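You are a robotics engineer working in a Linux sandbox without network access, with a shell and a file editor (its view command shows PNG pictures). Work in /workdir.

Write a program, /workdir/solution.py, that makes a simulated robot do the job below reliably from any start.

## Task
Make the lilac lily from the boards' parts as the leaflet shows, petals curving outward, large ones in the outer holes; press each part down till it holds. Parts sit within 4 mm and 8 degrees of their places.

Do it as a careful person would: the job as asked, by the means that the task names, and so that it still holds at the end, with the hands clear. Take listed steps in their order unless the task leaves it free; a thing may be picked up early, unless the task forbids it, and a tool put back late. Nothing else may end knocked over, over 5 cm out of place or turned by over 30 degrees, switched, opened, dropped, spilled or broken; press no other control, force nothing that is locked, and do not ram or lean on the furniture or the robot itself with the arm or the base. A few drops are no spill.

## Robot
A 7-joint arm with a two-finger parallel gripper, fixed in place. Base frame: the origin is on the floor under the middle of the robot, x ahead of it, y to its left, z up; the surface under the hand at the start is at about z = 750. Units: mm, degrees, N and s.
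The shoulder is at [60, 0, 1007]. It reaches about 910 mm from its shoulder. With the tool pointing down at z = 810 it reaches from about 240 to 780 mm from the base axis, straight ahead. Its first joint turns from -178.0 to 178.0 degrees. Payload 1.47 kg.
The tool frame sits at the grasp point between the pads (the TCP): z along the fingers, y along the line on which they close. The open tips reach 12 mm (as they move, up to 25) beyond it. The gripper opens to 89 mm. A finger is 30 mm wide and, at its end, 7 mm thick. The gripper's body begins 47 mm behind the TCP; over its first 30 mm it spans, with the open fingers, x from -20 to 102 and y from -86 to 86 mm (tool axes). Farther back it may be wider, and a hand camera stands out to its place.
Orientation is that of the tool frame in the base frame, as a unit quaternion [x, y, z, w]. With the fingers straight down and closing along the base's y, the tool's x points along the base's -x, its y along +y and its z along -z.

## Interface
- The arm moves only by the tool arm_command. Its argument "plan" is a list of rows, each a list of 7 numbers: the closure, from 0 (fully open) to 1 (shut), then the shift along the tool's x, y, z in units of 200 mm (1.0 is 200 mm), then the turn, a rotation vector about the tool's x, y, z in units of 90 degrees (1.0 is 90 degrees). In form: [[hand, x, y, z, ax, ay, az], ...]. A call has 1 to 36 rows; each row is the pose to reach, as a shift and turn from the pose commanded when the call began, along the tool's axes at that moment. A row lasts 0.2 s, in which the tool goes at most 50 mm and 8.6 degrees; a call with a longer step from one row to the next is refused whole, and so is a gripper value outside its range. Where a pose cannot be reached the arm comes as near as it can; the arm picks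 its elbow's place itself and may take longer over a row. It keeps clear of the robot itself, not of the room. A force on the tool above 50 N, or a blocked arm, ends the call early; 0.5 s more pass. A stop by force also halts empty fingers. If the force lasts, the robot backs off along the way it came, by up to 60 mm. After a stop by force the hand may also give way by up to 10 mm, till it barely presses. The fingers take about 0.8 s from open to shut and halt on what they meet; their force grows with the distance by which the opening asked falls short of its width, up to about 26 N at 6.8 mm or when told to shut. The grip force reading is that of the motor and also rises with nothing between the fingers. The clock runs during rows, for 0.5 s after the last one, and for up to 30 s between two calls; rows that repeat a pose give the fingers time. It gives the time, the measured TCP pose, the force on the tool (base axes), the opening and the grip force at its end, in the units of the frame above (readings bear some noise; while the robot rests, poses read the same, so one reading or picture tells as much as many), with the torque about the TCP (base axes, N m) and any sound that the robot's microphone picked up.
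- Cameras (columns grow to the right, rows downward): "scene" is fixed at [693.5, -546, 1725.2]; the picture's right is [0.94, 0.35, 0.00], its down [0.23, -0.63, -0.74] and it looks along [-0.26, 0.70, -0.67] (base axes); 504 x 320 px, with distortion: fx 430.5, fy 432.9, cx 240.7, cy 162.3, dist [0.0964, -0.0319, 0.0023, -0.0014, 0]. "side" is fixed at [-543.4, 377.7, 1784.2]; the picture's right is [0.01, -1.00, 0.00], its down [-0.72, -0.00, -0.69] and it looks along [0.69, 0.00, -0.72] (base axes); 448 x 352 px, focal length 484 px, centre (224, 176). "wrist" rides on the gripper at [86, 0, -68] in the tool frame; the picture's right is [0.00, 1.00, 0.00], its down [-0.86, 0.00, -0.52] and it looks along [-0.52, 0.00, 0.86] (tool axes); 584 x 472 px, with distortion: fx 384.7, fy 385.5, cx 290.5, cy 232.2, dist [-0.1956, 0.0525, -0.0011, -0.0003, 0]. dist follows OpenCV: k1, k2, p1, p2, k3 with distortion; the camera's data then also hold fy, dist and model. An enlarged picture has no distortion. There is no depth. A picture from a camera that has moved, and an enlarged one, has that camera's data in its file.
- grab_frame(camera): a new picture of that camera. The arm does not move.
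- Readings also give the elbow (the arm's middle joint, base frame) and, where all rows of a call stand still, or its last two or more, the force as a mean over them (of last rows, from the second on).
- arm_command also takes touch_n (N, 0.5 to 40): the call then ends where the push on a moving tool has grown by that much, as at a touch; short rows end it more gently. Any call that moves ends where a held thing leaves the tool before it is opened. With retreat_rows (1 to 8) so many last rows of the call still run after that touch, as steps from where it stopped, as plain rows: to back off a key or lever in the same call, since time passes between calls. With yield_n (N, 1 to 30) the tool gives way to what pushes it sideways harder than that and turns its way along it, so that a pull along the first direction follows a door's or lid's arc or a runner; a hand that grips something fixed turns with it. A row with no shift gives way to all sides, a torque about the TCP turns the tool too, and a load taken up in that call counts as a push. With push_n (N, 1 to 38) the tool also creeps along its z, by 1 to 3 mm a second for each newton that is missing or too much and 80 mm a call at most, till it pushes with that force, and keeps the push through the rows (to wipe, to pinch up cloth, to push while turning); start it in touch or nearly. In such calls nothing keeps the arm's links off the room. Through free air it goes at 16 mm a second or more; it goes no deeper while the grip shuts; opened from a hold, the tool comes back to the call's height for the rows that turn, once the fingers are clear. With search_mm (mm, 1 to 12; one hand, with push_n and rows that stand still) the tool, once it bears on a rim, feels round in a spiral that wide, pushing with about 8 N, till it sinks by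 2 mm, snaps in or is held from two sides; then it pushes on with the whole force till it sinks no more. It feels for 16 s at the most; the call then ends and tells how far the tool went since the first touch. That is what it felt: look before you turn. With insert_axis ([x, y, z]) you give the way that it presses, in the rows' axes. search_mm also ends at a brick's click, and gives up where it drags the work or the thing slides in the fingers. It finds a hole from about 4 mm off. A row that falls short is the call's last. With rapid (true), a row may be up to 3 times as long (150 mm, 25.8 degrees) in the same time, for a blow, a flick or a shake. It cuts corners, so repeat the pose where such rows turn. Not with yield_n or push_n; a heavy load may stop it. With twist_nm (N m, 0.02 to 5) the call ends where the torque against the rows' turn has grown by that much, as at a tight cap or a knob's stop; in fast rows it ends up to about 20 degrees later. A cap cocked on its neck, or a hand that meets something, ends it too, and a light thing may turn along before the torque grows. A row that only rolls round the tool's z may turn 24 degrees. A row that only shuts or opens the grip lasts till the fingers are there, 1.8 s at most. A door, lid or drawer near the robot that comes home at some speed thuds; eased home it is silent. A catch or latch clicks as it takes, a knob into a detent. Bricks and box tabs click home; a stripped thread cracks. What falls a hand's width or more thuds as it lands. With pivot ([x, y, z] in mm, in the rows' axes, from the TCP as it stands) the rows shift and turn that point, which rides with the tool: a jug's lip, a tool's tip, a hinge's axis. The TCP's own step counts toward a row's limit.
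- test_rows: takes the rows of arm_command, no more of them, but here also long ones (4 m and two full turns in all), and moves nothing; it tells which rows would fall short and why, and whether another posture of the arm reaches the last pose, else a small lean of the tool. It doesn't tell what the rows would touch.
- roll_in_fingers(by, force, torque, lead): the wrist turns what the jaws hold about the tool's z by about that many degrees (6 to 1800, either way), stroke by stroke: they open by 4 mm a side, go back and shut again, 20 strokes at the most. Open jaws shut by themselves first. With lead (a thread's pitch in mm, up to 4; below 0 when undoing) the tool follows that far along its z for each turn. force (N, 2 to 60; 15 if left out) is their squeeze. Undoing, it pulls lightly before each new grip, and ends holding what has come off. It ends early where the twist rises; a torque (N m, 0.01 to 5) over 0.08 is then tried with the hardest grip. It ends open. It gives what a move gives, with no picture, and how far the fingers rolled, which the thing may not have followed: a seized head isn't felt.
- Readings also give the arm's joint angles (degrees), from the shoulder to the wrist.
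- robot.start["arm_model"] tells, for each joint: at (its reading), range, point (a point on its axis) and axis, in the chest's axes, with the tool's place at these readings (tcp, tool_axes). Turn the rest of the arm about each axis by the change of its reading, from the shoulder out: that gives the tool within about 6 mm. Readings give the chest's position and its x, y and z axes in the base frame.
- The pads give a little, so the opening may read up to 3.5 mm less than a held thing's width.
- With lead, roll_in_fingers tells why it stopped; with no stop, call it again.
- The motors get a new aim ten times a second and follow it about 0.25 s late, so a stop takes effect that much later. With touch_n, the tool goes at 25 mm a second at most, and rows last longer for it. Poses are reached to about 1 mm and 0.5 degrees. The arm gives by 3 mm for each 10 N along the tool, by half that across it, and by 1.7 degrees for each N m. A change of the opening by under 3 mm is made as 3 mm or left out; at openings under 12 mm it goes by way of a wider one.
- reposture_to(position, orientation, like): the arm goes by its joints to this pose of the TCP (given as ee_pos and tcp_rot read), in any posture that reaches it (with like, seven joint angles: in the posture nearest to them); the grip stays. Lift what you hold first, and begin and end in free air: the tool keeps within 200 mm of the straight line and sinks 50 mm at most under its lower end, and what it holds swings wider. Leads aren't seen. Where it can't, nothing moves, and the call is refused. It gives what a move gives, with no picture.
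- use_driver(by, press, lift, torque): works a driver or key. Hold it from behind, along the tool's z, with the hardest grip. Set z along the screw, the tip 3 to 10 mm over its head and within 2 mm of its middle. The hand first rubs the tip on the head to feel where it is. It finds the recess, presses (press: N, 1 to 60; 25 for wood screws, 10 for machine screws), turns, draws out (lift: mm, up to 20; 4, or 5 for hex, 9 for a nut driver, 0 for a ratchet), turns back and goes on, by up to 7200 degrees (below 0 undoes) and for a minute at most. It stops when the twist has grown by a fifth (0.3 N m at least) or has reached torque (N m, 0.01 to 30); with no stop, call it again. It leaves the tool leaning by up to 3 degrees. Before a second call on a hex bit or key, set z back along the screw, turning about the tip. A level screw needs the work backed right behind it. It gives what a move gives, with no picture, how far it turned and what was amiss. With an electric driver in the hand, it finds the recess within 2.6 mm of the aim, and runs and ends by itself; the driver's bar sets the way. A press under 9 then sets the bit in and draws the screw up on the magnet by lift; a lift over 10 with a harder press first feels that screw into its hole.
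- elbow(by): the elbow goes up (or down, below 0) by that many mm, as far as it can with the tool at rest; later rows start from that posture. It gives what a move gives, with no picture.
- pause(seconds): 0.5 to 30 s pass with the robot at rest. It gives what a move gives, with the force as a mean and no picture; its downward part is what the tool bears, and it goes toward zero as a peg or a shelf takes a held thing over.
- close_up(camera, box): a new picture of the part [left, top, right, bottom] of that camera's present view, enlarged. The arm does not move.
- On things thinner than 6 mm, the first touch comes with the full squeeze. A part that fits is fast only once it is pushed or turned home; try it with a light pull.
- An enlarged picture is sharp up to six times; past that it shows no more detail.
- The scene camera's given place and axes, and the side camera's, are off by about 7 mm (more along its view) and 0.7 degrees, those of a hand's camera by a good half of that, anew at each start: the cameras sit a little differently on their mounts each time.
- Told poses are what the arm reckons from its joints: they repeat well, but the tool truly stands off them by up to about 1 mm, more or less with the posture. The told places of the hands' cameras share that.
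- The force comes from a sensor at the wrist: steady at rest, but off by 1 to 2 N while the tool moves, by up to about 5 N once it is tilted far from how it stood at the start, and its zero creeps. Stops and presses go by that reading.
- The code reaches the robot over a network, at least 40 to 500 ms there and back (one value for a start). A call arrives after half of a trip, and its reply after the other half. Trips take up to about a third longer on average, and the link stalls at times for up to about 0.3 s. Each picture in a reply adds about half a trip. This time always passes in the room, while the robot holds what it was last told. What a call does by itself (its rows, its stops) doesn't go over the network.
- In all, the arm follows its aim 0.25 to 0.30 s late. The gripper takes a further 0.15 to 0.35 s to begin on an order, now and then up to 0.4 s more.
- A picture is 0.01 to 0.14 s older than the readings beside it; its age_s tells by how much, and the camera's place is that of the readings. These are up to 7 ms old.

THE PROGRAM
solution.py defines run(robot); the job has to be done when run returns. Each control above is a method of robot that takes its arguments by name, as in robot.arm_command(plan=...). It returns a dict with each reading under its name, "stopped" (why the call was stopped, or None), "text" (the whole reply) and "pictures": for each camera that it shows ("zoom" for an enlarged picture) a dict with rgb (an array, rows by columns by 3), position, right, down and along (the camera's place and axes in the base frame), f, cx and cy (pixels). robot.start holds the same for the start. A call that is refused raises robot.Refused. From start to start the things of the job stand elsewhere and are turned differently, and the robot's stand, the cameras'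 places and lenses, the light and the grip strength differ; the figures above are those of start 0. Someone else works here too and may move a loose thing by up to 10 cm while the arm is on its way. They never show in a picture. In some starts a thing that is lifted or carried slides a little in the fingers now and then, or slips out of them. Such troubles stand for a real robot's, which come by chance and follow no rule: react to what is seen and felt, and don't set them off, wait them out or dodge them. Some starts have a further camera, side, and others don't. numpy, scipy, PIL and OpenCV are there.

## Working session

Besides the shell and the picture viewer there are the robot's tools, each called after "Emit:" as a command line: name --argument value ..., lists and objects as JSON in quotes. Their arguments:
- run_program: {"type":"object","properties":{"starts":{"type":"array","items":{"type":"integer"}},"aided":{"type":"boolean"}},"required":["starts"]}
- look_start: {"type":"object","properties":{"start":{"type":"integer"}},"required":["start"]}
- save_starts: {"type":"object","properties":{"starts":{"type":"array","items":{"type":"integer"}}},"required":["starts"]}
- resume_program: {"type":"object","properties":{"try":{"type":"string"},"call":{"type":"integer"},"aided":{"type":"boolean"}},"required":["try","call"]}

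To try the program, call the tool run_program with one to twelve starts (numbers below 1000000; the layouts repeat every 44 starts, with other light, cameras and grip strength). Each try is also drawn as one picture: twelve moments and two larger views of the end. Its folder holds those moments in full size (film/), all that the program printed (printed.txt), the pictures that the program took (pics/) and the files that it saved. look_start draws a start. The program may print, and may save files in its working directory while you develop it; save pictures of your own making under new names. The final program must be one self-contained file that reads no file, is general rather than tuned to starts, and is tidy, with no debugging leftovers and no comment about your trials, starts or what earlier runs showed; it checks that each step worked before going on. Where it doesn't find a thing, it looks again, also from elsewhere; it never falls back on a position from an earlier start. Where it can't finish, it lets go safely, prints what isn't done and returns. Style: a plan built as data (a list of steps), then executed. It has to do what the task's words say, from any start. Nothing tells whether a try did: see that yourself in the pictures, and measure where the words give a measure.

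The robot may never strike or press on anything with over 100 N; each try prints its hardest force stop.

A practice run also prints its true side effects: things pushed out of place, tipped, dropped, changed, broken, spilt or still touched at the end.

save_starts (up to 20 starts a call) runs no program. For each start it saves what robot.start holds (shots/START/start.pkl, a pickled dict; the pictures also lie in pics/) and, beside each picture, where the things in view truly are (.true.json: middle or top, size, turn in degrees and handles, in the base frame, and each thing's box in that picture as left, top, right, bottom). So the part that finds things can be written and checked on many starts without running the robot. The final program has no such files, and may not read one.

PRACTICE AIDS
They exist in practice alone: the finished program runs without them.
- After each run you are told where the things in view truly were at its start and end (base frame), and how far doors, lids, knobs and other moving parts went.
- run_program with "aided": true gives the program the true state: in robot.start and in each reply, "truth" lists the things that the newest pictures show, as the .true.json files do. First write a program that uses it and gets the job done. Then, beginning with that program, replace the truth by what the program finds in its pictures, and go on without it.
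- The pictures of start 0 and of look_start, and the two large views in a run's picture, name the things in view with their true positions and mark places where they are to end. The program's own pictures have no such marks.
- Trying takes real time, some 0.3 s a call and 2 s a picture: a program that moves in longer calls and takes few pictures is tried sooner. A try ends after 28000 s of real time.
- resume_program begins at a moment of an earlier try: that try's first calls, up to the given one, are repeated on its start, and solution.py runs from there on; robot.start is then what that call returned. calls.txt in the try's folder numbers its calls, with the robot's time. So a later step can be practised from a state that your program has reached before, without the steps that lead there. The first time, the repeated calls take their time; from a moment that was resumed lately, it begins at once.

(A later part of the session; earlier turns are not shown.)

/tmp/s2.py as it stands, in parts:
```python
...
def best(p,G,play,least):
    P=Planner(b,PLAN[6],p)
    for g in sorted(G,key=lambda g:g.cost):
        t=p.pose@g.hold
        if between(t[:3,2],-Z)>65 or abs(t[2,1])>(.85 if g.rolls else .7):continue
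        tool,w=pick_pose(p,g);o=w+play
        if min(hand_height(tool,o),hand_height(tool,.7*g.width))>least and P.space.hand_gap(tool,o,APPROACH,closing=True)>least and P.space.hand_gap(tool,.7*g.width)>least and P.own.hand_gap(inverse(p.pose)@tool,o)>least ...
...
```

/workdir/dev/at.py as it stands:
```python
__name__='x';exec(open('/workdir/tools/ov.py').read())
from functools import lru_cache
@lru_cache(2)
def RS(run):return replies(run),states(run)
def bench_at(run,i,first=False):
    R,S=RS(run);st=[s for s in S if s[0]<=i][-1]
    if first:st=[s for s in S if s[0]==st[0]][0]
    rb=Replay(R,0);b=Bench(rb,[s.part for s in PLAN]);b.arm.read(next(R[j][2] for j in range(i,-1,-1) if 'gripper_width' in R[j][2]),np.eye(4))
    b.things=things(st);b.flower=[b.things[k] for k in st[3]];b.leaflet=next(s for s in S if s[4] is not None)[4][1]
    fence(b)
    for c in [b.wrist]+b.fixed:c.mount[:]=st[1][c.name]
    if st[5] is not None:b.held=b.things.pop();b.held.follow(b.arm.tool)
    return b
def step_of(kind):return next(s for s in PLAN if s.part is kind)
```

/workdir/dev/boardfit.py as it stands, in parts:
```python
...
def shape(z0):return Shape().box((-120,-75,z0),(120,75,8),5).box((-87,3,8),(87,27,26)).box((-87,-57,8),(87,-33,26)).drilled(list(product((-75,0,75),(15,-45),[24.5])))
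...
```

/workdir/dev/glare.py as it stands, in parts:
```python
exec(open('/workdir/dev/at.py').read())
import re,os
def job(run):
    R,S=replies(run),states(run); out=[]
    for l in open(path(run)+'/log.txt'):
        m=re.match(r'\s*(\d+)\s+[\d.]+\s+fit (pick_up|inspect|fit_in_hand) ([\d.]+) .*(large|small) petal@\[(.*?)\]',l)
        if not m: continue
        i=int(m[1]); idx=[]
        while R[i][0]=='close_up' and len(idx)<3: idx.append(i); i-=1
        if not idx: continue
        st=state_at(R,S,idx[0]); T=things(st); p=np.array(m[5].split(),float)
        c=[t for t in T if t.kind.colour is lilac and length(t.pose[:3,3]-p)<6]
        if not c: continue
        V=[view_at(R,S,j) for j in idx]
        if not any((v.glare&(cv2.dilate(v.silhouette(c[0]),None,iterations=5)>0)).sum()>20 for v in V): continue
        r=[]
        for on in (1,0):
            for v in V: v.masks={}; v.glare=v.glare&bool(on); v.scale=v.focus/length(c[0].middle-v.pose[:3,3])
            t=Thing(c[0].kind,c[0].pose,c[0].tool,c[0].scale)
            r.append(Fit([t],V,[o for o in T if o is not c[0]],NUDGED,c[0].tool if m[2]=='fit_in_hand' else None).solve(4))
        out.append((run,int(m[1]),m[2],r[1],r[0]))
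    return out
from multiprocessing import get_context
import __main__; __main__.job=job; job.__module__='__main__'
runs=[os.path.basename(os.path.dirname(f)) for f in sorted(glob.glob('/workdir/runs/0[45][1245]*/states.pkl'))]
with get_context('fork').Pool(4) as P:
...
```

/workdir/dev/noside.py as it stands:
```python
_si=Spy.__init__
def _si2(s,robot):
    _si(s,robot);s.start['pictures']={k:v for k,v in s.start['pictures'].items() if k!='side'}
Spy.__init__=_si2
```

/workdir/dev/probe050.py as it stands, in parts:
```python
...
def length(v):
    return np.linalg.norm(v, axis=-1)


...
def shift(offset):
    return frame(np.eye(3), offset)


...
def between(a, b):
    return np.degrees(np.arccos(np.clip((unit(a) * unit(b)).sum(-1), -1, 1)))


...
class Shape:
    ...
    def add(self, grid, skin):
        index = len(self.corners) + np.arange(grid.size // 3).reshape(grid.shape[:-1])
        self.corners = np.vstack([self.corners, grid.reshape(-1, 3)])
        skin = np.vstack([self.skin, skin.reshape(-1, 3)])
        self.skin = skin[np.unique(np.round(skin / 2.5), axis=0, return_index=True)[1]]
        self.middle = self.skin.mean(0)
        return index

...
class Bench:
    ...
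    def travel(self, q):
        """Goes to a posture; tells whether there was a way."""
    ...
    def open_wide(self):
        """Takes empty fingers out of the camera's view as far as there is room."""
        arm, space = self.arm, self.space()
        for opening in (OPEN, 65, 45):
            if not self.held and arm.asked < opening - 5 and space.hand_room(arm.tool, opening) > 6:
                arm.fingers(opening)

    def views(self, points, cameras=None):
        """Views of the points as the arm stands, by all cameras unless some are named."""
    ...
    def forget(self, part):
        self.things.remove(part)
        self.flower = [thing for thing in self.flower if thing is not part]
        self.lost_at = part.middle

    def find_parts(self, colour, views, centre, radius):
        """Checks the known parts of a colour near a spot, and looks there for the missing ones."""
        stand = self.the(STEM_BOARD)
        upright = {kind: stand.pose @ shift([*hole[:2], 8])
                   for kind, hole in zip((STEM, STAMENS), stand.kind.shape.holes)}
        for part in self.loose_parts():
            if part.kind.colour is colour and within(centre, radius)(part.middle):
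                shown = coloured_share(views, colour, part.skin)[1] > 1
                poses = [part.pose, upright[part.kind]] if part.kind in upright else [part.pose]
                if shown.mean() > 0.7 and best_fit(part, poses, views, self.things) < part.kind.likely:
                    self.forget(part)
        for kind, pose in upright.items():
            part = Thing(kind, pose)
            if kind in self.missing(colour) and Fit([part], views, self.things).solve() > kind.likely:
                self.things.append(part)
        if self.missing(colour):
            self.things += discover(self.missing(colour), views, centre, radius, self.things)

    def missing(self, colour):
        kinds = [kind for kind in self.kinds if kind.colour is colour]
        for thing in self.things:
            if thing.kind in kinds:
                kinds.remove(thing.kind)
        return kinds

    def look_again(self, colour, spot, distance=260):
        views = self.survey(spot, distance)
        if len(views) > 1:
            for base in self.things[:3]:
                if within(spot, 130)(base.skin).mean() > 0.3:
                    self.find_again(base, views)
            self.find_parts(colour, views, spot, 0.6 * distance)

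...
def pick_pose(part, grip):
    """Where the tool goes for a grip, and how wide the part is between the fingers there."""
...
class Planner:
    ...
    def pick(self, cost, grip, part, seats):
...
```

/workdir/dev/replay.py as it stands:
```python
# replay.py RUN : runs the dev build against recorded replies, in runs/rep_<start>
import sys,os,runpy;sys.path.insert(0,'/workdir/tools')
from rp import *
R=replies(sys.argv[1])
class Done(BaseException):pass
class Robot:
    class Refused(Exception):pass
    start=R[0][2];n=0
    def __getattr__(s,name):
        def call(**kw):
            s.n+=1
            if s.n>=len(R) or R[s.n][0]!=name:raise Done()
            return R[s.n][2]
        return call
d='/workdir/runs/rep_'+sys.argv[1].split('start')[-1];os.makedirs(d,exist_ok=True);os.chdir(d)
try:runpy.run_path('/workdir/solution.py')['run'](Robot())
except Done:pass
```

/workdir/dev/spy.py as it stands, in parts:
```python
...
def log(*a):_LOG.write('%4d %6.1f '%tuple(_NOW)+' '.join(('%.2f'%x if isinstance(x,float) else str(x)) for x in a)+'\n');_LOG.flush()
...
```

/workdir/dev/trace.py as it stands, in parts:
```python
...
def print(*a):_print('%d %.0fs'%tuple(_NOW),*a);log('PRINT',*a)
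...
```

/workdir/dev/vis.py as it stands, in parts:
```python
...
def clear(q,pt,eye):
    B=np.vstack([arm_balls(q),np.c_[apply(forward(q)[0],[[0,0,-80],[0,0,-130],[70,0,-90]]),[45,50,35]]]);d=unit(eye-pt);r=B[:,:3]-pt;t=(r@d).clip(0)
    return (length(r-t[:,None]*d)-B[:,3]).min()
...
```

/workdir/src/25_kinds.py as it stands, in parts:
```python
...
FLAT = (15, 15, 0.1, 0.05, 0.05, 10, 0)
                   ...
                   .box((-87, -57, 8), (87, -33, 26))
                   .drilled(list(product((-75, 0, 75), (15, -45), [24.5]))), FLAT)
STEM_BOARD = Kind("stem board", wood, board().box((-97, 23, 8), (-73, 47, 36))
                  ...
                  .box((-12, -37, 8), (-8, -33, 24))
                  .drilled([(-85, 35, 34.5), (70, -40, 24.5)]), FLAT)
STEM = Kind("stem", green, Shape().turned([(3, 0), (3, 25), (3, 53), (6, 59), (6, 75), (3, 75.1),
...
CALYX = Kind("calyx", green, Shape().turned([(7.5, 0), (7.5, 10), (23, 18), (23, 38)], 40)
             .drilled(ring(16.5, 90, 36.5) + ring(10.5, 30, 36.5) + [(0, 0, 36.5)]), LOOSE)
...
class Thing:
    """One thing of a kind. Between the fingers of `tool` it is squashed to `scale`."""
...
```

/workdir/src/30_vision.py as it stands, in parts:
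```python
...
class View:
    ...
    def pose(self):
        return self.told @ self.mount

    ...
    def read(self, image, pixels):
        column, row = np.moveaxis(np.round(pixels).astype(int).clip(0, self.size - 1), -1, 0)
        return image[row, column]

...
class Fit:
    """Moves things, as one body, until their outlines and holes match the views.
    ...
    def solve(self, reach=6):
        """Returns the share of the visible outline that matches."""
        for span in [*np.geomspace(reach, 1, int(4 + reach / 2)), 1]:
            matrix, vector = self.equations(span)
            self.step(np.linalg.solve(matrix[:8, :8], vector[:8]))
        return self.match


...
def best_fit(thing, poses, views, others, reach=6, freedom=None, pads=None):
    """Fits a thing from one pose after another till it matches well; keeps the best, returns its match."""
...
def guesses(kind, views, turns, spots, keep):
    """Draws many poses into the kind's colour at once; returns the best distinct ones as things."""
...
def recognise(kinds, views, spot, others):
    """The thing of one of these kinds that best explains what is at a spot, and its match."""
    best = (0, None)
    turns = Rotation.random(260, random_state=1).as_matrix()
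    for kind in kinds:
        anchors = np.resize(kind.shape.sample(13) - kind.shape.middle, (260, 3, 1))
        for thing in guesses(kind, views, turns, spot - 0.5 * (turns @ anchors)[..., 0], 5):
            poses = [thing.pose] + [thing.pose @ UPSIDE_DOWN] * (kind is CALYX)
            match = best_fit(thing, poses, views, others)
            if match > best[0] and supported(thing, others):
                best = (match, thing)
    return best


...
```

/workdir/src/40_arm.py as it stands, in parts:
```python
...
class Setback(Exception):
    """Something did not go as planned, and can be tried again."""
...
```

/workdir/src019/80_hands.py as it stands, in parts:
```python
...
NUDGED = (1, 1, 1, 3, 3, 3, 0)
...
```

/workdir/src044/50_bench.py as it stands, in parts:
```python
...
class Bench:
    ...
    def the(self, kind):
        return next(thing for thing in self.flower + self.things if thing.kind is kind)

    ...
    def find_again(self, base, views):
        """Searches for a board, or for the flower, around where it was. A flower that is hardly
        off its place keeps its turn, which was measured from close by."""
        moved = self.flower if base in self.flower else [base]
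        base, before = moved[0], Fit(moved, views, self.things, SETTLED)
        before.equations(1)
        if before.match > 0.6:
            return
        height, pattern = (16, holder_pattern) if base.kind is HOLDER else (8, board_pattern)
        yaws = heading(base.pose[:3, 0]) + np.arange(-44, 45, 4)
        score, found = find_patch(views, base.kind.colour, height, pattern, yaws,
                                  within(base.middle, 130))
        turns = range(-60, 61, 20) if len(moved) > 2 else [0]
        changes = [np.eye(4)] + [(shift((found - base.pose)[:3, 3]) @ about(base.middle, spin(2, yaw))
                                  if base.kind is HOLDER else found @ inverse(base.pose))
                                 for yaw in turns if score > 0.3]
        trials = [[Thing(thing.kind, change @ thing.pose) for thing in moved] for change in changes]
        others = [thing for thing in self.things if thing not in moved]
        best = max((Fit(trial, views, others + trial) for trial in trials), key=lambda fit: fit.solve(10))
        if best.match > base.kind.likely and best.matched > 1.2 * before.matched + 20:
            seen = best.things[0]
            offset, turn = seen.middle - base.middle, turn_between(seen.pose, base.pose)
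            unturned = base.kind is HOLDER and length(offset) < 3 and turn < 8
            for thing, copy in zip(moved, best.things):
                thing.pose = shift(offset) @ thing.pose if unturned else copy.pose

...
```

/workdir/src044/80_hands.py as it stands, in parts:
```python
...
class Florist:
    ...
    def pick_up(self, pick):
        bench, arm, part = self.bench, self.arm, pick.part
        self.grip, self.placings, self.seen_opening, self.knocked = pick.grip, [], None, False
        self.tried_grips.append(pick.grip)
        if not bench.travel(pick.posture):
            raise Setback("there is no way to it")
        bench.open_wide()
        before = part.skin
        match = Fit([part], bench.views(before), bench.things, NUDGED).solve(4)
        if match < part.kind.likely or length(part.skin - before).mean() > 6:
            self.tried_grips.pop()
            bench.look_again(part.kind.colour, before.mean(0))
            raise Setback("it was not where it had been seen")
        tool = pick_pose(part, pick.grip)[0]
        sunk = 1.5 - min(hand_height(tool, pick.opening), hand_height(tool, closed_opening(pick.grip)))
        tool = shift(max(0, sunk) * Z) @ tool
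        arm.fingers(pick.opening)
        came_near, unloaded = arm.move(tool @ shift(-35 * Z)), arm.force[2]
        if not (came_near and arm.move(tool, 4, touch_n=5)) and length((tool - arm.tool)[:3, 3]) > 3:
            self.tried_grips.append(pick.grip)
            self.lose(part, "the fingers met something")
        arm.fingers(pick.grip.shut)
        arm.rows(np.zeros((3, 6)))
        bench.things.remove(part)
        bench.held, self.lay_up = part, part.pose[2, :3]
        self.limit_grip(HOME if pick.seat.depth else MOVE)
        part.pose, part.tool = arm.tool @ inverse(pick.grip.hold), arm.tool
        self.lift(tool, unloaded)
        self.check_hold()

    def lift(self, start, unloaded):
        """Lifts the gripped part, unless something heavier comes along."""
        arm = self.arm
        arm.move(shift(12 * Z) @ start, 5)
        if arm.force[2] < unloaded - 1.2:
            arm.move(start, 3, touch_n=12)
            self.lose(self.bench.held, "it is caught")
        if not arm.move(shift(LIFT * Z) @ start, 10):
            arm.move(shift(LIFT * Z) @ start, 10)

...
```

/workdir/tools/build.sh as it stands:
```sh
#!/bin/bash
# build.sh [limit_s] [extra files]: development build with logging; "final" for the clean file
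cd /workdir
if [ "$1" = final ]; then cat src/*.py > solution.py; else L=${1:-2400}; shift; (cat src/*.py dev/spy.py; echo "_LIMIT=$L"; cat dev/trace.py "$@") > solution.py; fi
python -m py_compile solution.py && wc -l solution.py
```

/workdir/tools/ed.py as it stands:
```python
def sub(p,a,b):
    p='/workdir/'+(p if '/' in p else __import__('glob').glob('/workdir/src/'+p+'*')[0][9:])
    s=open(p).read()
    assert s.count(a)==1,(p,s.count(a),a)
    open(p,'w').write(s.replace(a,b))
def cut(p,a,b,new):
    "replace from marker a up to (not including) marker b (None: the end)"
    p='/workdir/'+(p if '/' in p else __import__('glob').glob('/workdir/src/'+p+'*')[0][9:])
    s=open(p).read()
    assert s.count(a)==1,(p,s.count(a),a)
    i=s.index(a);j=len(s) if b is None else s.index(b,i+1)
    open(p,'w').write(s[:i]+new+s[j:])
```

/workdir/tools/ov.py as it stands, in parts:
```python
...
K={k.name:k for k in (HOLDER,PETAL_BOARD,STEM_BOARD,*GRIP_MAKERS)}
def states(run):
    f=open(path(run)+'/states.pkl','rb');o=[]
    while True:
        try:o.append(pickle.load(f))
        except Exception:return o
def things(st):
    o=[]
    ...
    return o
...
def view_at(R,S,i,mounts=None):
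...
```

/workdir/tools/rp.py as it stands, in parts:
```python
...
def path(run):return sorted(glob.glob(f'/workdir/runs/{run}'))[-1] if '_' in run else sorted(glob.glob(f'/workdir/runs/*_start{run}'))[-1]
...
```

```bash
cd /workdir; cat > dev/again.py <<'E'
exec(open('/workdir/dev/at.py').read())
import re,os
src=open('/workdir/src/50_bench.py').read().replace("        if best.match > base.kind.likely and","        GOT.append((before.match,best.match,before.matched,best.matched,length(best.things[0].middle-base.middle),best.things[0]))\n        if best.match > base.kind.likely and")
GOT=[];exec(src)
def job(run):
    R,S=RS(run); out=[]; prev=None
    for l in open(path(run)+'/log.txt'):
        m=re.match(r'\s*(\d+)\s+[\d.]+\s+< find_again (petal board|stem board|holder)@\[(.*?)\] err\[(.*?)\]',l)
        if not m: continue
        i=n=int(m[1]); idx=[]; cams=set()
        while R[i][0]=='close_up' and R[i][1]['camera'] not in cams: idx.append(i); cams.add(R[i][1]['camera']); i-=1
        if n<40 or R[i][0]!='close_up': continue
        b=bench_at(run,i); base=b.the(K[m[2]]); V=[view_at(R,S,j) for j in idx]; GOT.clear()
        b.find_again(base,V)
        true=np.array(m[3].split(),float)-np.array(m[4].split(),float)
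        for g in GOT: out.append('%s %d %s before %.2f best %.2f n %d %d move %.1f err %.1f'%(run,n,m[2],*g[:5],length((g[5].pose[:3,3]-true)[:2])))
    return out
from multiprocessing import get_context
import __main__; __main__.job=job; job.__module__='__main__'
runs=[os.path.basename(os.path.dirname(f)) for f in sorted(glob.glob('/workdir/runs/0[45][1245]*/states.pkl'))]
with get_context('fork').Pool(4) as P:
    for o in P.imap(job,runs):
        for x in o: print(x)
E
timeout 560 python dev/again.py
```

```text
041_start100 278 holder before 0.38 best 0.40 n 59 63 move 2.0 err 1.3
041_start100 317 holder before 0.33 best 0.42 n 17 20 move 6.0 err 7.5
041_start100 351 holder before 0.46 best 0.47 n 110 113 move 1.2 err 1.2
041_start100 454 holder before 0.59 best 0.57 n 89 87 move 0.9 err 1.5
041_start100 494 holder before 0.37 best 0.55 n 55 79 move 1.0 err 1.9
041_start100 528 holder before 0.43 best 0.39 n 59 52 move 0.8 err 2.1
041_start106 79 holder before 0.54 best 0.59 n 136 151 move 0.6 err 1.9
041_start106 91 holder before 0.57 best 0.61 n 319 335 move 0.5 err 1.1
041_start106 151 holder before 0.56 best 0.61 n 169 185 move 0.2 err 1.0
041_start111 262 stem board before 0.22 best 0.89 n 112 448 move 8.4 err 1.3
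041_start111 499 holder before 0.60 best 0.59 n 310 307 move 0.3 err 0.7
041_start111 731 holder before 0.57 best 0.57 n 392 396 move 0.2 err 0.6
041_start115 129 holder before 0.57 best 0.58 n 149 153 move 0.3 err 0.8
041_start116 76 holder before 0.59 best 0.60 n 157 159 move 0.8 err 0.7
041_start139 305 petal board before 0.05 best 0.90 n 38 704 move 35.4 err 1.1
041_start139 497 holder before 0.58 best 0.59 n 303 310 move 0.2 err 1.1
041_start147 99 holder before 0.44 best 0.67 n 198 307 move 4.0 err 1.2
041_start147 347 holder before 0.39 best 0.51 n 86 109 move 3.7 err 3.7
041_start147 388 holder before 0.56 best 0.56 n 594 592 move 0.3 err 1.5
041_start147 423 holder before 0.56 best 0.57 n 587 602 move 0.3 err 1.5
041_start147 466 holder before 0.57 best 0.58 n 600 613 move 0.3 err 1.3
041_start147 502 holder before 0.57 best 0.58 n 605 618 move 0.3 err 1.2
041_start147 590 holder before 0.57 best 0.58 n 581 593 move 0.1 err 1.2
041_start147 625 holder before 0.57 best 0.57 n 581 586 move 0.1 err 1.3
041_start147 667 holder before 0.50 best 0.64 n 52 68 move 2.3 err 1.1
041_start181 42 holder before 0.32 best 0.35 n 101 111 move 1.5 err 1.5
041_start181 49 holder before 0.41 best 0.48 n 223 264 move 1.2 err 0.8
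041_start181 57 holder before 0.43 best 0.44 n 242 250 move 0.9 err 1.3
041_start181 83 holder before 0.22 best 0.51 n 70 165 move 2.5 err 1.5
041_start181 91 holder before 0.36 best 0.42 n 227 272 move 2.1 err 0.5
041_start181 99 holder before 0.30 best 0.33 n 187 204 move 2.2 err 1.4
041_start181 109 holder before 0.36 best 0.38 n 225 239 move 1.2 err 1.0
041_start181 133 holder before 0.47 best 0.54 n 113 130 move 2.3 err 1.3
041_start181 141 holder before 0.50 best 0.50 n 383 386 move 0.1 err 0.8
041_start181 149 holder before 0.41 best 0.49 n 311 374 move 2.0 err 0.3
041_start181 182 holder before 0.35 best 0.35 n 193 200 move 0.3 err 0.5
041_start181 220 holder before 0.37 best 0.38 n 270 274 move 0.4 err 1.0
041_start181 235 petal board before 0.39 best 0.43 n 415 469 move 0.8 err 0.4
041_start181 245 petal board before 0.49 best 0.53 n 591 624 move 0.8 err 0.3
041_start181 273 holder before 0.35 best 0.37 n 252 269 move 2.9 err 1.9
041_start181 311 holder before 0.33 best 0.34 n 285 295 move 0.7 err 0.6
041_start181 353 holder before 0.32 best 0.34 n 282 290 move 1.8 err 1.6
041_start181 360 holder before 0.46 best 0.52 n 531 577 move 1.7 err 0.4
041_start181 368 holder before 0.46 best 0.47 n 464 477 move 0.5 err 0.6
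041_start181 397 holder before 0.37 best 0.39 n 342 356 move 0.5 err 0.7
041_start181 455 holder before 0.51 best 0.55 n 639 694 move 0.8 err 0.4
041_start181 462 holder before 0.51 best 0.53 n 595 616 move 0.2 err 0.5
041_start181 470 holder before 0.41 best 0.51 n 453 563 move 0.8 err 0.8
041_start181 534 holder before 0.38 best 0.39 n 341 350 move 1.6 err 1.6
041_start181 586 holder before 0.40 best 0.41 n 363 375 move 0.1 err 0.8
041_start181 631 holder before 0.40 best 0.41 n 362 374 move 0.1 err 0.9
041_start181 639 holder before 0.43 best 0.51 n 498 591 move 1.5 err 1.3
041_start181 646 holder before 0.42 best 0.44 n 438 455 move 0.7 err 1.1
041_start181 654 holder before 0.47 best 0.47 n 460 460 move 0.3 err 1.2
041_start181 691 holder before 0.36 best 0.38 n 317 338 move 0.4 err 0.5
041_start181 731 holder before 0.35 best 0.38 n 312 337 move 0.4 err 0.5
041_start181 739 holder before 0.49 best 0.53 n 613 663 move 0.3 err 0.9
041_start181 746 holder before 0.49 best 0.51 n 549 564 move 0.4 err 0.8
041_start181 754 holder before 0.45 best 0.48 n 455 494 move 0.1 err 1.4
041_start181 783 holder before 0.42 best 0.52 n 256 318 move 0.7 err 1.4
041_start181 791 holder before 0.48 best 0.54 n 663 742 move 0.9 err 0.5
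041_start181 798 holder before 0.54 best 0.54 n 641 645 move 0.1 err 0.8
041_start181 806 holder before 0.51 best 0.52 n 586 596 move 0.3 err 0.7
041_start186 108 holder before 0.58 best 0.63 n 166 180 move 0.4 err 1.8
041_start27 108 holder before 0.59 best 0.61 n 175 180 move 0.2 err 0.8
041_start27 748 holder before 0.59 best 0.61 n 371 385 move 0.4 err 0.5
041_start45 43 holder before 0.57 best 0.58 n 165 166 move 0.3 err 0.4
041_start45 585 holder before 0.56 best 0.58 n 458 477 move 1.0 err 0.4
041_start45 621 holder before 0.57 best 0.65 n 310 349 move 1.0 err 0.3
041_start92 134 holder before 0.54 best 0.55 n 156 158 move 1.1 err 1.3
041_start92 225 petal board before 0.36 best 0.81 n 235 632 move 11.7 err 0.4
042_start100 272 holder before 0.31 best 0.48 n 20 31 move 4.7 err 6.2
042_start100 438 holder before 0.55 best 0.55 n 62 62 move 0.3 err 1.9
042_start100 513 holder before 0.49 best 0.71 n 83 119 move 3.9 err 5.6
042_start100 549 holder before 0.60 best 0.53 n 64 58 move 0.8 err 1.4
042_start116 76 holder before 0.59 best 0.60 n 155 158 move 0.6 err 0.5
042_start222 178 holder before 0.57 best 0.65 n 144 165 move 1.4 err 1.7
042_start222 213 holder before 0.56 best 0.63 n 142 156 move 0.9 err 1.6
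042_start222 251 holder before 0.58 best 0.55 n 199 187 move 0.6 err 0.5
042_start225 336 holder before 0.55 best 0.58 n 449 475 move 0.2 err 0.7
042_start234 109 holder before 0.59 best 0.60 n 250 254 move 0.1 err 0.5
042_start236 439 holder before 0.57 best 0.62 n 226 247 move 0.8 err 0.5
042_start236 476 holder before 0.57 best 0.61 n 305 323 move 0.3 err 0.5
042_start237 120 holder before 0.54 best 0.55 n 201 202 move 0.3 err 1.1
042_start239 227 holder before 0.57 best 0.61 n 270 284 move 0.5 err 0.8
042_start239 408 holder before 0.54 best 0.56 n 320 337 move 0.3 err 0.8
042_start239 442 holder before 0.57 best 0.59 n 348 359 move 0.2 err 0.6
042_start239 651 holder before 0.50 best 0.57 n 286 314 move 1.3 err 0.8
042_start239 688 holder before 0.58 best 0.72 n 548 673 move 1.3 err 0.7
042_start242 43 holder before 0.09 best 0.53 n 9 50 move 2.9 err 3.1
042_start242 78 holder before 0.18 best 0.62 n 19 64 move 3.6 err 3.6
042_start242 194 holder before 0.25 best 0.60 n 37 83 move 4.0 err 3.8
042_start242 233 holder before 0.44 best 0.52 n 347 411 move 0.1 err 0.7
042_start242 267 holder before 0.44 best 0.51 n 346 408 move 0.1 err 0.7
042_start242 305 holder before 0.48 best 0.52 n 416 451 move 0.2 err 0.4
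042_start242 375 holder before 0.48 best 0.51 n 420 446 move 0.2 err 0.4
042_start242 473 holder before 0.41 best 0.51 n 361 447 move 5.0 err 1.4
042_start242 509 holder before 0.41 best 0.50 n 364 441 move 5.0 err 1.4
042_start242 517 holder before 0.33 best 0.51 n 438 680 move 4.1 err 0.3
042_start242 551 holder before 0.42 best 0.47 n 413 464 move 0.6 err 0.8
042_start242 596 holder before 0.47 best 0.48 n 479 486 move 1.5 err 0.9
042_start242 604 petal board before 0.16 best 0.92 n 145 867 move 7.1 err 0.5
042_start242 633 holder before 0.46 best 0.46 n 470 471 move 0.7 err 0.3
042_start242 676 holder before 0.48 best 0.48 n 474 474 move 0.5 err 0.4
042_start242 709 holder before 0.48 best 0.47 n 470 467 move 1.1 err 0.8
042_start242 751 holder before 0.47 best 0.48 n 251 250 move 1.5 err 1.0
042_start248 153 holder before 0.36 best 0.35 n 29 30 move 5.4 err 5.4
042_start248 346 holder before 0.11 best 0.64 n 3 18 move 7.5 err 7.9
042_start248 383 holder before 0.57 best 0.57 n 81 81 move 0.3 err 0.7
042_start248 460 holder before 0.34 best 0.45 n 29 40 move 6.7 err 7.4
042_start249 66 holder before 0.59 best 0.53 n 122 110 move 0.2 err 1.5
042_start249 447 holder before 0.46 best 0.51 n 71 79 move 2.0 err 1.8
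044_start30 743 holder before 0.60 best 0.59 n 322 317 move 0.3 err 0.9
044_start31 77 holder before 0.54 best 0.53 n 142 139 move 0.4 err 0.9
044_start31 556 holder before 0.49 best 0.55 n 71 80 move 0.2 err 0.7
045_start34 198 petal board before 0.02 best 0.94 n 12 641 move 8.5 err 0.8
045_start34 340 holder before 0.58 best 0.59 n 74 74 move 0.3 err 0.3
045_start34 378 holder before 0.58 best 0.59 n 210 214 move 0.2 err 0.7
045_start34 417 holder before 0.55 best 0.42 n 56 43 move 2.8 err 3.3
045_start34 521 holder before 0.37 best 0.39 n 38 40 move 0.8 err 0.3
045_start34 725 petal board before 0.13 best 0.92 n 50 346 move 5.7 err 0.3
045_start34 782 stem board before 0.38 best 0.44 n 114 131 move 0.6 err 1.7
045_start35 585 holder before 0.57 best 0.67 n 332 344 move 1.1 err 1.2
045_start35 663 holder before 0.60 best 0.58 n 326 310 move 1.1 err 1.3
045_start36 44 holder before 0.59 best 0.58 n 165 164 move 0.1 err 1.2
045_start36 100 holder before 0.60 best 0.61 n 292 298 move 1.1 err 1.4
045_start37 243 holder before 0.60 best 0.61 n 226 233 move 1.2 err 0.8
045_start37 540 holder before 0.60 best 0.65 n 353 385 move 1.0 err 0.7
045_start37 618 petal board before 0.02 best 0.91 n 23 882 move 8.5 err 0.5
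045_start38 98 holder before 0.59 best 0.59 n 234 237 move 0.8 err 1.3
045_start38 470 holder before 0.60 best 0.62 n 428 444 move 0.3 err 1.0
045_start39 77 holder before 0.59 best 0.65 n 193 210 move 0.5 err 0.8
045_start39 175 stem board before 0.46 best 0.85 n 368 684 move 5.1 err 0.8
045_start40 42 holder before 0.32 best 0.45 n 32 44 move 3.9 err 4.3
045_start40 110 holder before 0.00 best 0.00 n 0 0 move 0.0 err 1.0multiprocessing.pool.RemoteTraceback: 
"""
Traceback (most recent call last):
  File "/workdir/dev/again.py", line 13, in job
    b=bench_at(run,i); base=b.the(K[m[2]]); V=[view_at(R,S,j) for j in idx]; GOT.clear()
  File "<string>", line 11, in bench_at
KeyError: 'side'
"""

The above exception was the direct cause of the following exception:

Traceback (most recent call last):
  File "/workdir/dev/again.py", line 22, in <module>
    for o in P.imap(job,runs):
             ~~~~~~^^^^^^^^^^
KeyError: 'side'
```

```bash
cd /workdir; python tools/lg.py 051_start5022 172 232 | grep -v recognise | cut -c1-170; python tools/lg.py 051_start795446 652 690 v | grep -v recognise | cut -c1-200
```

```text
172 in_hand 0.72 sc 0.48 large err[1.5 -0.5 -4.6] tilt 99/104 yaw -42/-36
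173 < find_again holder err[0.4 -0.8 -0.1] tilt 0/0 yaw -4/89
177 > line_up board [-75 15 9.5] final=False up [0 0 100] yaw 60
179 in_hand 0.64 sc 0.48 large err[3.8 0.4 0.2] tilt 20/20 yaw 13/8
179 < check_hold [0.3 -1 -3.7 -3.6 5.6 2]
179 fit confirm 0.92 [-0.2 -0.2 -0.3 0 0 0.1] board err[-0.3 -0.8 0.1] tilt 0/0 yaw -45/-46
180 r5 {touch_n: 4} [159.2 449.6 849.4] F [-1 -2.7 -0.3] w 5.70 23.50
181 r10 {touch_n: 3} [159.2 449.7 840.2] F [-1.2 -2.3 -0.3] w 5.70 23.40 TOUCH
181 < lower False h 17.2
182 r6 {push_n: 5.7} [159.5 448.9 837.7] F [-1.5 -3.6 3.5] w 5.70 24.00
184 in_hand 0.58 sc 0.49 large err[5.2 0.3 0.9] tilt 20/22 yaw 13/9
184 fit confirm 0.70 [0.2 0.2 0.1 0 0 -0.1] board err[0 -0.6 0.2] tilt 0/0 yaw -46/-46
185 r4 [159.8 449 867.1] F [-0.4 -2.6 -0.7] w 5.70 23.50
185 PRINT large: it did not find the hole
186 < find_again holder err[0.4 -0.8 -0.1] tilt 0/0 yaw -4/89
187 > line_up board [-75 15 9.5] final=False up [0 0 100] yaw 60
189 in_hand 0.71 sc 0.48 large err[3.3 1.1 0.5] tilt 20/21 yaw 15/11
189 < check_hold [0.1 -0.4 -4.8 -2.1 6.2 2.5]
189 fit confirm 0.92 [-0.2 -0.2 -0.2 0 0 -0] board err[-0.2 -0.7 0] tilt 0/0 yaw -46/-46
191 r10 {touch_n: 3} [161.2 449.4 841.2] F [-1.6 -1.9 -0.3] w 5.70 24.00 TOUCH
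191 < lower False h 18.2
192 r6 {push_n: 5.7} [161.4 448.8 838.1] F [-1.5 -3.8 3.6] w 5.70 24.00
193 r6 {push_n: 5.7, search_mm: 4} [157.7 442 838.3] F [-1 -2.4 4.4] w 5.70 23.90
194 r1 [157.6 442.1 839.5] F [-1.7 -0.9 4.1] w 5.70 23.90
197 in_hand 0.75 sc 0.49 large err[3.1 0.7 0.5] tilt 21/21 yaw 15/13
197 < check_hold [-0.4 -0.6 -5.5 -2.9 8.5 2.8]
197 fit confirm 0.22 [0 -0.4 -0.5 0 0 0.1] board err[0.8 4.9 -0.5] tilt 0/0 yaw -45/-45
199 < find_again board err[2.5 1.7 -0.5] tilt 0/0 yaw -43/-45
200 PRINT large: it did not find the hole
201 < find_again holder err[0.4 -0.8 -0.1] tilt 0/0 yaw -4/89
204 > line_up stem board [-85 35 19] final=False up [0 0 100] yaw 60
206 in_hand 0.64 sc 0.48 large err[2.2 0.9 -0.2] tilt 20/18 yaw 17/16
206 < check_hold [-1.1 -0.5 -5.2 -1.7 10.5 2.8]
206 fit confirm 0.75 [-0.3 0 -0.3 0 0 0.9] stem board err[0.5 -0.2 -0] tilt 0/0 yaw -40/-41
207 r5 {touch_n: 4} [542.7 124.4 858.5] F [-1.3 -2.6 -0.4] w 5.70 23.50
208 r10 {touch_n: 3} [543.4 124.3 850.3] F [-1.5 -2.6 1.4] w 5.70 24.20 TOUCH
208 < lower False h 17.8
209 r6 {push_n: 5.6} [543.7 123.7 848.5] F [-0.6 -4.1 3.6] w 5.70 23.80
210 r6 {push_n: 5.6, search_mm: 4} [541.8 119.8 848.3] F [-2.6 -1.3 5.9] w 5.70 24.00
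211 r1 [542 120.2 849.1] F [-1.7 -0.7 4] w 5.70 24.20
212 r1 [541.6 119.9 849.8] F [-0.9 -0.7 2.8] w 5.70 23.70
214 in_hand 0.71 sc 0.48 large err[2.4 1 0.5] tilt 21/20 yaw 20/19
214 < check_hold [-1.6 -0.9 -5.4 -2.9 11.5 2.8]
214 fit confirm 0.56 [0.9 -1.3 -0.2 0 0 -0.7] stem board err[1.4 2.4 -0.2] tilt 0/0 yaw -41/-40
215 PRINT large: it did not find the hole
216 < find_again holder err[0.4 -0.8 -0.1] tilt 0/0 yaw -4/89
220 > line_up board [-20 127 12] final=False up [-78 -49 37] yaw -162
222 in_hand 0.83 sc 0.48 large err[0.4 -0.2 -0.5] tilt 61/62 yaw 151/150
222 < check_hold [-1.1 -0.8 -6.7 -3.8 14.1 1.1]
229 fit inspect 0.93 large err[-0.1 -0.2 -0.4] tilt 70/71 yaw 146/146
229 < inspect False [0.9 32.6 -11.8 23.3 12.6 6.4] up [-90.9 -24.7 33.7]
229 < choose_pick large@[347 496 751] cost 81/4 up [-90 -24 33] hold [-13 19 56] z [81 -35 -45] w 12 open 37 tilt 28
652 r1 [505.6 360.5 995.1] F [0.7 -2.5 3.8] w 18.10 23.30
653 r1 [505.5 360.4 995.2] F [0.5 -0.7 -0.1] w 41.60 0.10
654 r4 [503.6 360.9 1032] F [0.1 -0.7 -0.3] w 41.60 0.00
655 r1 [503.5 361.2 1032.7] F [0.3 -0.9 -0.1] w 88.30 0.00
657 fit misfit 0.81 [-0.4 -0.8 -0.2 0.9 -2 1.2] large@[493.6 379.9 916.9] err[0.3 0.3 0.4] tilt 2/0 yaw -148/-150
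657 fit misfit 0.79 [-0.4 -0.7 -0.1 1 -1.7 1] large@[493.4 380.1 917] err[0.2 0.4 0.4] tilt 2/0 yaw -148/-150
657 < misfit 0.22 large@[492.7 380.2 917.1] err[0.1 0.8 0.5] tilt 0/0 yaw -149/-150
657 < add_fast True [0 0 0 0 0 -0] up [0 0 100]
657 < carry_out ======== large None cpu 12.1
657 < choose_pick small@[223 464 771] err[-1.4 3.1 -0.2] tilt 76/75 yaw 124/124 cost 67/23 up [15 -95 23] hold [0 8 93] z [0 50 -86] w 27 open 41 tilt 47
658 . swing [51.3 -5.7 12.2 104.2 -14.5 76.2 -24.1] dq 57 dt 3.6 off 9
659 . swing [81 -30.1 6 126.1 -27.4 73.1 31.8] dq 57 dt 2 off 3
659 ! refused reposture_to it found no way there; nothing moved [108.1 -54.3 3.7 147.8 -42.4 71.5 89.4] from [81 -30.1 6 126.1 -27.4 73.1 31.8]
660 . swing [90.8 -42.5 7.4 137.3 -33 71 59.2] dq 29 dt 1.8 off 4
660 ! refused reposture_to it found no way there; nothing moved [108.1 -54.3 3.7 147.8 -42.4 71.5 89.4] from [90.8 -42.5 7.4 137.3 -33 71 59.2]
661 . swing [95.4 -48.8 8 142.9 -35.4 69.5 72.1] dq 15 dt 1.4 off 4
661 ! refused reposture_to it found no way there; nothing moved [108.1 -54.3 3.7 147.8 -42.4 71.5 89.4] from [95.4 -48.8 8 142.9 -35.4 69.5 72.1]
661 PRINT small: the arm was stopped on its way
661 < choose_pick small@[223 464 771] err[-1.4 3.1 -0.2] tilt 76/75 yaw 124/124 cost 84/29 up [15 -95 23] hold [0 0.3 95] z [0 70 -70] w 27 open 41 tilt 32
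662 . swing [86.8 -13.3 -5.3 158.4 -70 19.6 114.2] dq 50 dt 2.7 off 1
664 fit pick_up 0.92 [1.9 -2.1 0.6 0.5 0.8 0.2] small@[225.5 462.4 772] err[0.4 1.1 0.4] tilt 76/75 yaw 124/124
665 r1 [123.6 382.4 853.7] F [0.9 -1.1 -0.1] w 42.00 0.10
666 r2 [139.2 393.6 824.6] F [0.7 -1.1 -0.2] w 41.60 0.10
667 r9 {touch_n: 5} [150.8 407.7 794.7] F [0.7 -0.9 -0.4] w 42.00 0.00
668 r1 [150.6 407.3 794.5] F [0.7 -1.2 -0.4] w 0.00 22.50 LEFT
669 r3 [150.6 407.3 794.5] F [0.6 -0.9 -0.4] w 0.00 23.20
670 r3 [151.6 408.1 806.6] F [0.7 -1.2 -0.5] w 0.00 23.30
671 r5 [151.6 407.2 854.6] F [0.6 -1.1 -0.4] w 0.00 22.90
673 in_hand 0.12 sc 0.50 small@[236.4 444.4 833.8] err[5.7 -11.8 61.8] tilt 76/74 yaw 111/112
674 r1 [151.7 407.4 854.5] F [0.7 -1.1 -0.4] w 32.10 0.10
675 r2 [143.9 399.3 871.5] F [0.9 -0.9 -0.3] w 32.10 0.00
675 > look_again (array([182.6, 431.6, 770]), 300)
676 . swing [65.8 7.3 2.6 109.5 0.1 63.9 38.5] dq 67 dt 2.3 off 2
677 r1 [244.8 467.1 957.6] F [0.4 -0.5 -0.1] w 88.80 0.10
679 . swing [65.8 4.1 9.8 113.4 -0.3 63 -14] dq 52 dt 2.5 off 7
680 . swing [67.2 1.2 16 117.1 -1.4 62.2 -66.4] dq 52 dt 2 off 15
682 . swing [73.8 -15.7 8.1 136 -4 53.9 -110.6] dq 44 dt 2.3 off 1
683 . swing [81.6 -32.2 -0.6 154.8 -7.2 45.6 -154.5] dq 43 dt 1.8 off 1
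685 < find_again board@[208.7 476.4 750.4] err[-1.4 0.4 0.4] tilt 0/0 yaw -45/-45
685 fit find_parts 0.85 small@[226 578.3 757.9] err[-0.4 0.6 0.6] tilt 76/76 yaw -154/-156
685 fit find_parts 0.82 small@[321.4 312.7 752.7] err[0.1 0.5 0.9] tilt 77/78 yaw 4/4
685 < look_again small@[226 578.3 757.9] err[-0.4 0.6 0.6] tilt 76/76 yaw -154/-156
685 PRINT small: it is not in the fingers
685 < choose_pick small@[230 457 770] err[-0.1 0.6 0.2] tilt 75/74 yaw 112/112 cost 92/24 up [13 -95 26] hold [0 -7.9 85] z [0 86 -50] w 27 open 41 tilt 16
686 . swing [75.3 -8.6 5 149.1 -17.1 26.4 -106.5] dq 48 dt 3.6 off 2
688 fit pick_up 0.93 [0.2 -0.4 0.3 1.3 0.1 -0.4] small@[230.7 457.3 771.6] err[0.1 0.4 0.6] tilt 75/74 yaw 112/112
689 r1 [145 408.5 867.8] F [0.6 -0.9 -0.1] w 40.70 0.00
690 r2 [151.4 415 834.3] F [0.4 -0.7 0] w 40.70 0.00
```

```bash
cd /workdir; grep -n "likely" src/*.py | cut -c1-150; PYTHONPATH=tools python - <<'E'
from ed import *
sub('25','''(15, -45), [24.5]))), FLAT)''','''(15, -45), [24.5]))), FLAT, 0.65)''')
sub('25','''(70, -40, 24.5)]), FLAT)''','''(70, -40, 24.5)]), FLAT, 0.65)''')
sub('30','''        for thing in guesses(kind, views, turns, spot - 0.5 * (turns @ anchors)[..., 0], 5):
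''','''        things = guesses(kind, views, turns, spot - 0.5 * (turns @ anchors)[..., 0], 5)
        if kind is CALYX:
            things.append(Thing(kind, shift(things[0].middle - kind.shape.middle)))
        for thing in things:
''')
sub('50','''                poses = [part.pose, upright[part.kind]] if part.kind in upright else [part.pose]
                if shown.mean() > 0.7 and best_fit(part, poses, views, self.things) < part.kind.likely:
                    self.forget(part)
''','''                poses = [part.pose, upright[part.kind]] if part.kind in upright else [part.pose]
                if shown.mean() > 0.7:
                    self.check_part(part, poses, views)
''')
sub('50','''    def missing(self, colour):
''','''    def check_part(self, part, poses, views):
        """Fits a known part anew. One that matches poorly is gone, or may lie another way round."""
        others = [thing for thing in self.things if thing is not part]
        match = best_fit(part, poses, views, others)
        if match < part.kind.likely:
            self.forget(part)
        elif match < part.kind.likely + 0.2:
            new_match, seen = recognise([part.kind], views, part.middle, others)
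            if new_match > match + 0.1:
                part.pose = seen.pose

    def missing(self, colour):
''')
cut('80','''        if not bench.travel(pick.posture):
            raise Setback("there is no way to it")
''','''        tool = pick_pose(part, pick.grip)[0]
''','''        self.approach(pick)
''')
sub('80','''    def lift(self, start, unloaded):
''','''    def approach(self, pick):
        """Goes to a part and makes sure that it is where it was seen, if need be from other sides."""
        bench, part, before = self.bench, pick.part, pick.part.skin
        for confirmed in (False, True):
            if not bench.travel(pick.posture):
                raise Setback("there is no way to it")
            bench.open_wide()
            match = Fit([part], bench.views(before), bench.things, NUDGED).solve(4)
            if (confirmed or match > part.kind.likely) and length(part.skin - before).mean() < 6:
                return
            bench.look_again(part.kind.colour, before.mean(0))
            if part not in bench.things or length(part.skin - before).mean() > 3:
                break
        self.tried_grips.pop()
        raise Setback("it was not where it had been seen")

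    def lift(self, start, unloaded):
''')
E
sed -n '/def pick_up/,/def lift/p' src/80_hands.py | head -16; cat dev/percept.py
```

```text
src/25_kinds.py:67:# likely: the share of its outline that has to match for a thing to count as seen.
src/25_kinds.py:68:Kind = namedtuple("Kind", "name colour shape freedom likely", defaults=[0.45])
src/30_vision.py:238:        if match > thing.kind.likely + 0.25:
src/30_vision.py:363:    wanted, found, colour, likely = list(wanted), [], wanted[0].colour, wanted[0].likely
src/30_vision.py:381:        if options and options[-1][0] > likely + (0.27 if searching else 0.05):
src/30_vision.py:393:            if match > likely - 0.05 and all(apart(thing.skin, other, 3).mean() > 0.7
src/50_bench.py:269:        if best.match > base.kind.likely and best.matched > 1.2 * before.matched + 20:
src/50_bench.py:296:                if shown.mean() > 0.7 and best_fit(part, poses, views, self.things) < part.kind.likely:
src/50_bench.py:300:            if kind in self.missing(colour) and Fit([part], views, self.things).solve() > kind.likely:
src/80_hands.py:83:        if match < part.kind.likely or length(part.skin - before).mean() > 6:
src/80_hands.py:130:                  else [(SLIPS, part.kind.likely - 0.1 * self.feels_part())])
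src/80_hands.py:315:        if match < part.kind.likely + 0.2:
src/80_hands.py:319:        if match < part.kind.likely:
    def pick_up(self, pick):
        bench, arm, part = self.bench, self.arm, pick.part
        self.grip, self.placings, self.seen_opening, self.knocked = pick.grip, [], None, False
        self.tried_grips.append(pick.grip)
        self.approach(pick)
        tool = pick_pose(part, pick.grip)[0]
        sunk = 1.5 - min(hand_height(tool, pick.opening), hand_height(tool, closed_opening(pick.grip)))
        tool = shift(max(0, sunk) * Z) @ tool
        arm.fingers(pick.opening)
        came_near, unloaded = arm.move(tool @ shift(-35 * Z)), arm.force[2]
        if not (came_near and arm.move(tool, 4, touch_n=5)) and length((tool - arm.tool)[:3, 3]) > 3:
            self.tried_grips.append(pick.grip)
            self.lose(part, "the fingers met something")
        arm.fingers(pick.grip.shut)
        arm.rows(np.zeros((3, 6)))
        bench.things.remove(part)
exec(open('/workdir/dev/off.py').read())
def rect(x,y,a,b,m):return 2*((abs(x)<a)&(abs(y)<b))-1*((abs(x)<a+m)&(abs(y)<b+m))
ims=[]
for s in sys.argv[1:]:
    R=replies('01[67]_start'+s);T=truths(R);mount=np.eye(4);t0=time.time()
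    V=[View(r['pictures']['zoom'],88.8,mount) for n,k,r in R if n=='close_up'];O=V[:3]
    near=lambda g:(length(g[...,:2])>300)&(length(g[...,:2])<850)
    s1,a=find_patch(O,wood,8,lambda x,y:rect(x,y,120,75,20),range(0,180,4),near)
    s2,b=find_patch(O,wood,8,lambda x,y:rect(x,y,120,75,20),range(0,180,4),lambda g:near(g)&(length(g-a[:3,3])>280))
    a,b=sorted([a,b],key=lambda p:-heading(p[:3,3]));row=shift((a+b)[:3,3]/2)@spin(2,heading(b[:3,3]-a[:3,3]))
    a,b=[p if p[:3,0]@row[:3,0]>0 else p@spin(2,180) for p in (a,b)]
    s3,h=find_patch(O,pale,16,lambda x,y:2*(np.hypot(x,y)<55)-1*(np.hypot(x,y)<75),[0],lambda g:length(g-row[:3,3])<230)
    s4,l=find_patch(O,pale,0,lambda x,y:2*((abs(x)<140+.15*y)&(y>0)&(y<90))-1*((abs(x)<175)&(y>-30)&(y<90)),heading(row[:3,0])+np.arange(-24,25,3),lambda g:length(g-apply(row,200*Y))<220)
    lt=[t for t in T if 'leaflet' in t['name']]
    print(s,'scores %.2f %.2f %.2f %.2f'%(s1,s2,s3,s4),'H',apply(inverse(row),h[:3,3])[:2],'L',untwist(inverse(row)@l)[[0,1,5]],untwist(inverse(shift(lt[0]['centre'])@spin(2,lt[0]['yaw']))@l)[[0,1,5]] if lt else '','%.1fs'%(time.time()-t0))
    if len(V)<10:continue
    th=[Thing(PETAL_BOARD,a),Thing(STEM_BOARD,b),Thing(HOLDER,h)]
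    calibrate(mount,th,V,14)
    A,B=sorted([V[3:6],V[7:10]],key=lambda v:length(sum(x.pose[:3,3] for x in v)/3-a[:3,3]))
    th+=discover([LARGE]*3+[SMALL]*3,A,a[:3,3],270,th);t1=time.time()
    th+=discover([STEM,LEAVES,CALYX],B,b[:3,3],250,th)
    th+=discover([STAMENS],B,b[:3,3],130,th);t2=time.time()
    calibrate(mount,th,V,3);print('  mount',untwist(mount)*[1,1,1,10,10,10],'%.1f %.1f %.1fs'%(t1-t0,t2-t1,time.time()-t2))
    E=np.array([err(t,T) for t in th]);m=np.nanmedian(E,0);print('  ',len(th),'med',m,' '.join('%s%s%.2f'%(t.kind.name[:2]+t.kind.name[-1],e if abs(e-m).max()>2 else '',Fit([t],A if t.kind.colour is lilac else B if t.kind.freedom is LOOSE else V,th,[0]*7).solve(1)) for t,e in zip(th,E)))
    ims+=[(s,overlay(v,th)) for v in (A[0],B[0])];pickle.dump((mount,l,[(t.kind.name,t.pose) for t in th]),open(f'/workdir/dev/scene{s}.pkl','wb'))
sheet(ims,cols=2,sc=1.3)
```

```bash
cd /workdir; sed -i 's/for c in \[b.wrist\]+b.fixed:c.mount\[:\]=st\[1\]\[c.name\]/b.fixed=[c for c in b.fixed if c.name in st[1]];b.cameras=[b.wrist]+b.fixed\n    for c in b.cameras:c.mount[:]=st[1][c.name]/' dev/at.py; cat > dev/recalyx.py <<'E'
exec(open('/workdir/dev/at.py').read())
run='051_start795446';R,S=RS(run)
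for n in (99,113,128,143):
    idx=[j for j in range(n,0,-1) if R[j][0]=='close_up'][:4]
    b=bench_at(run,min(idx)-1);V=[view_at(R,S,j) for j in idx];c=b.the(CALYX);t=time.time()
    b.find_parts(green,V,c.middle,150);c=b.the(CALYX);print(n,c.middle,'tilt %.0f'%between(c.pose[:3,2],Z),'%.1fs'%(time.time()-t))
E
python dev/recalyx.py; tools/build.sh 3000 dev/noside.py; timeout 300 python dev/replay.py 051_start795446; grep -A14 take_stock runs/rep_795446/log.txt | cut -c1-140 | head -15
```

```text
99 [684.4 205.  781.7] tilt 1 2.5s
113 [685.2 205.  781.3] tilt 3 2.3s
128 [684.8 204.7 781.5] tilt 2 2.3s
143 [684.9 204.6 781.3] tilt 2 2.8s
2273 solution.py
  29   38.0 < take_stock [array([-0.3, -0.6,  1. , -0.6,  0. ,  0. ]), array([5.6, 5.2, 8.5, 0.6, 0.2, 0.4])]
      petal board@[207.8 478.2 750.3] err[-0.2  1.2  0.3] tilt 0/0 yaw -45/-45
      stem board@[637.1 221.2 750.1] err[0.2 0.2 0.1] tilt 0/0 yaw -31/-31
      holder@[484.1 394.3 750.1] err[0.  0.3 0.1] tilt 0/0 yaw 2/-148
      stem@[582.9 294.3 757.3] err[ 0.5  0.3 -0.8] tilt 2/2 yaw -31/-31
      leaf pair@[487.8 141.9 749.8] err[ 0.7  0.8 -0.1] tilt 1/0 yaw 156/-24
      calyx@[685.6 205.4 757.5] err[ 1.   0.2 -0.5] tilt 2/0 yaw -57/64
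      stamen bunch@[675.8 150.5 759.8] err[0.  0.2 0.8] tilt 0/0 yaw -30/-31
      large petal@[405.5 484.2 753.7] err[-0.1  0.6  0.8] tilt 71/71 yaw 84/85
      small petal@[223.7 464.3 771.8] err[-0.4  1.  -0.2] tilt 76/75 yaw 124/123
      small petal@[225.5 579.8 758.4] err[-0.2  1.   1.5] tilt 76/76 yaw -154/-156
      small petal@[321.3 312.4 752.4] err[0.2 0.2 0.9] tilt 77/78 yaw 4/4
      large petal@[243.6 643.1 754.7] err[-0.7 -0.1  1.3] tilt 72/71 yaw 108/111
      large petal@[ 96.1 501.8 760.2] err[-0.5  0.8 -0.1] tilt 78/78 yaw -167/-166 cpu 31.5
  29   38.0 < choose_pick stem@[582.9 294.3 757.3] err[ 0.5  0.3 -0.8] tilt 2/2 yaw -31/-31 cost 9/0 up [ 2.9  1.7 99.9] hold [ -0.   -0.  1
```

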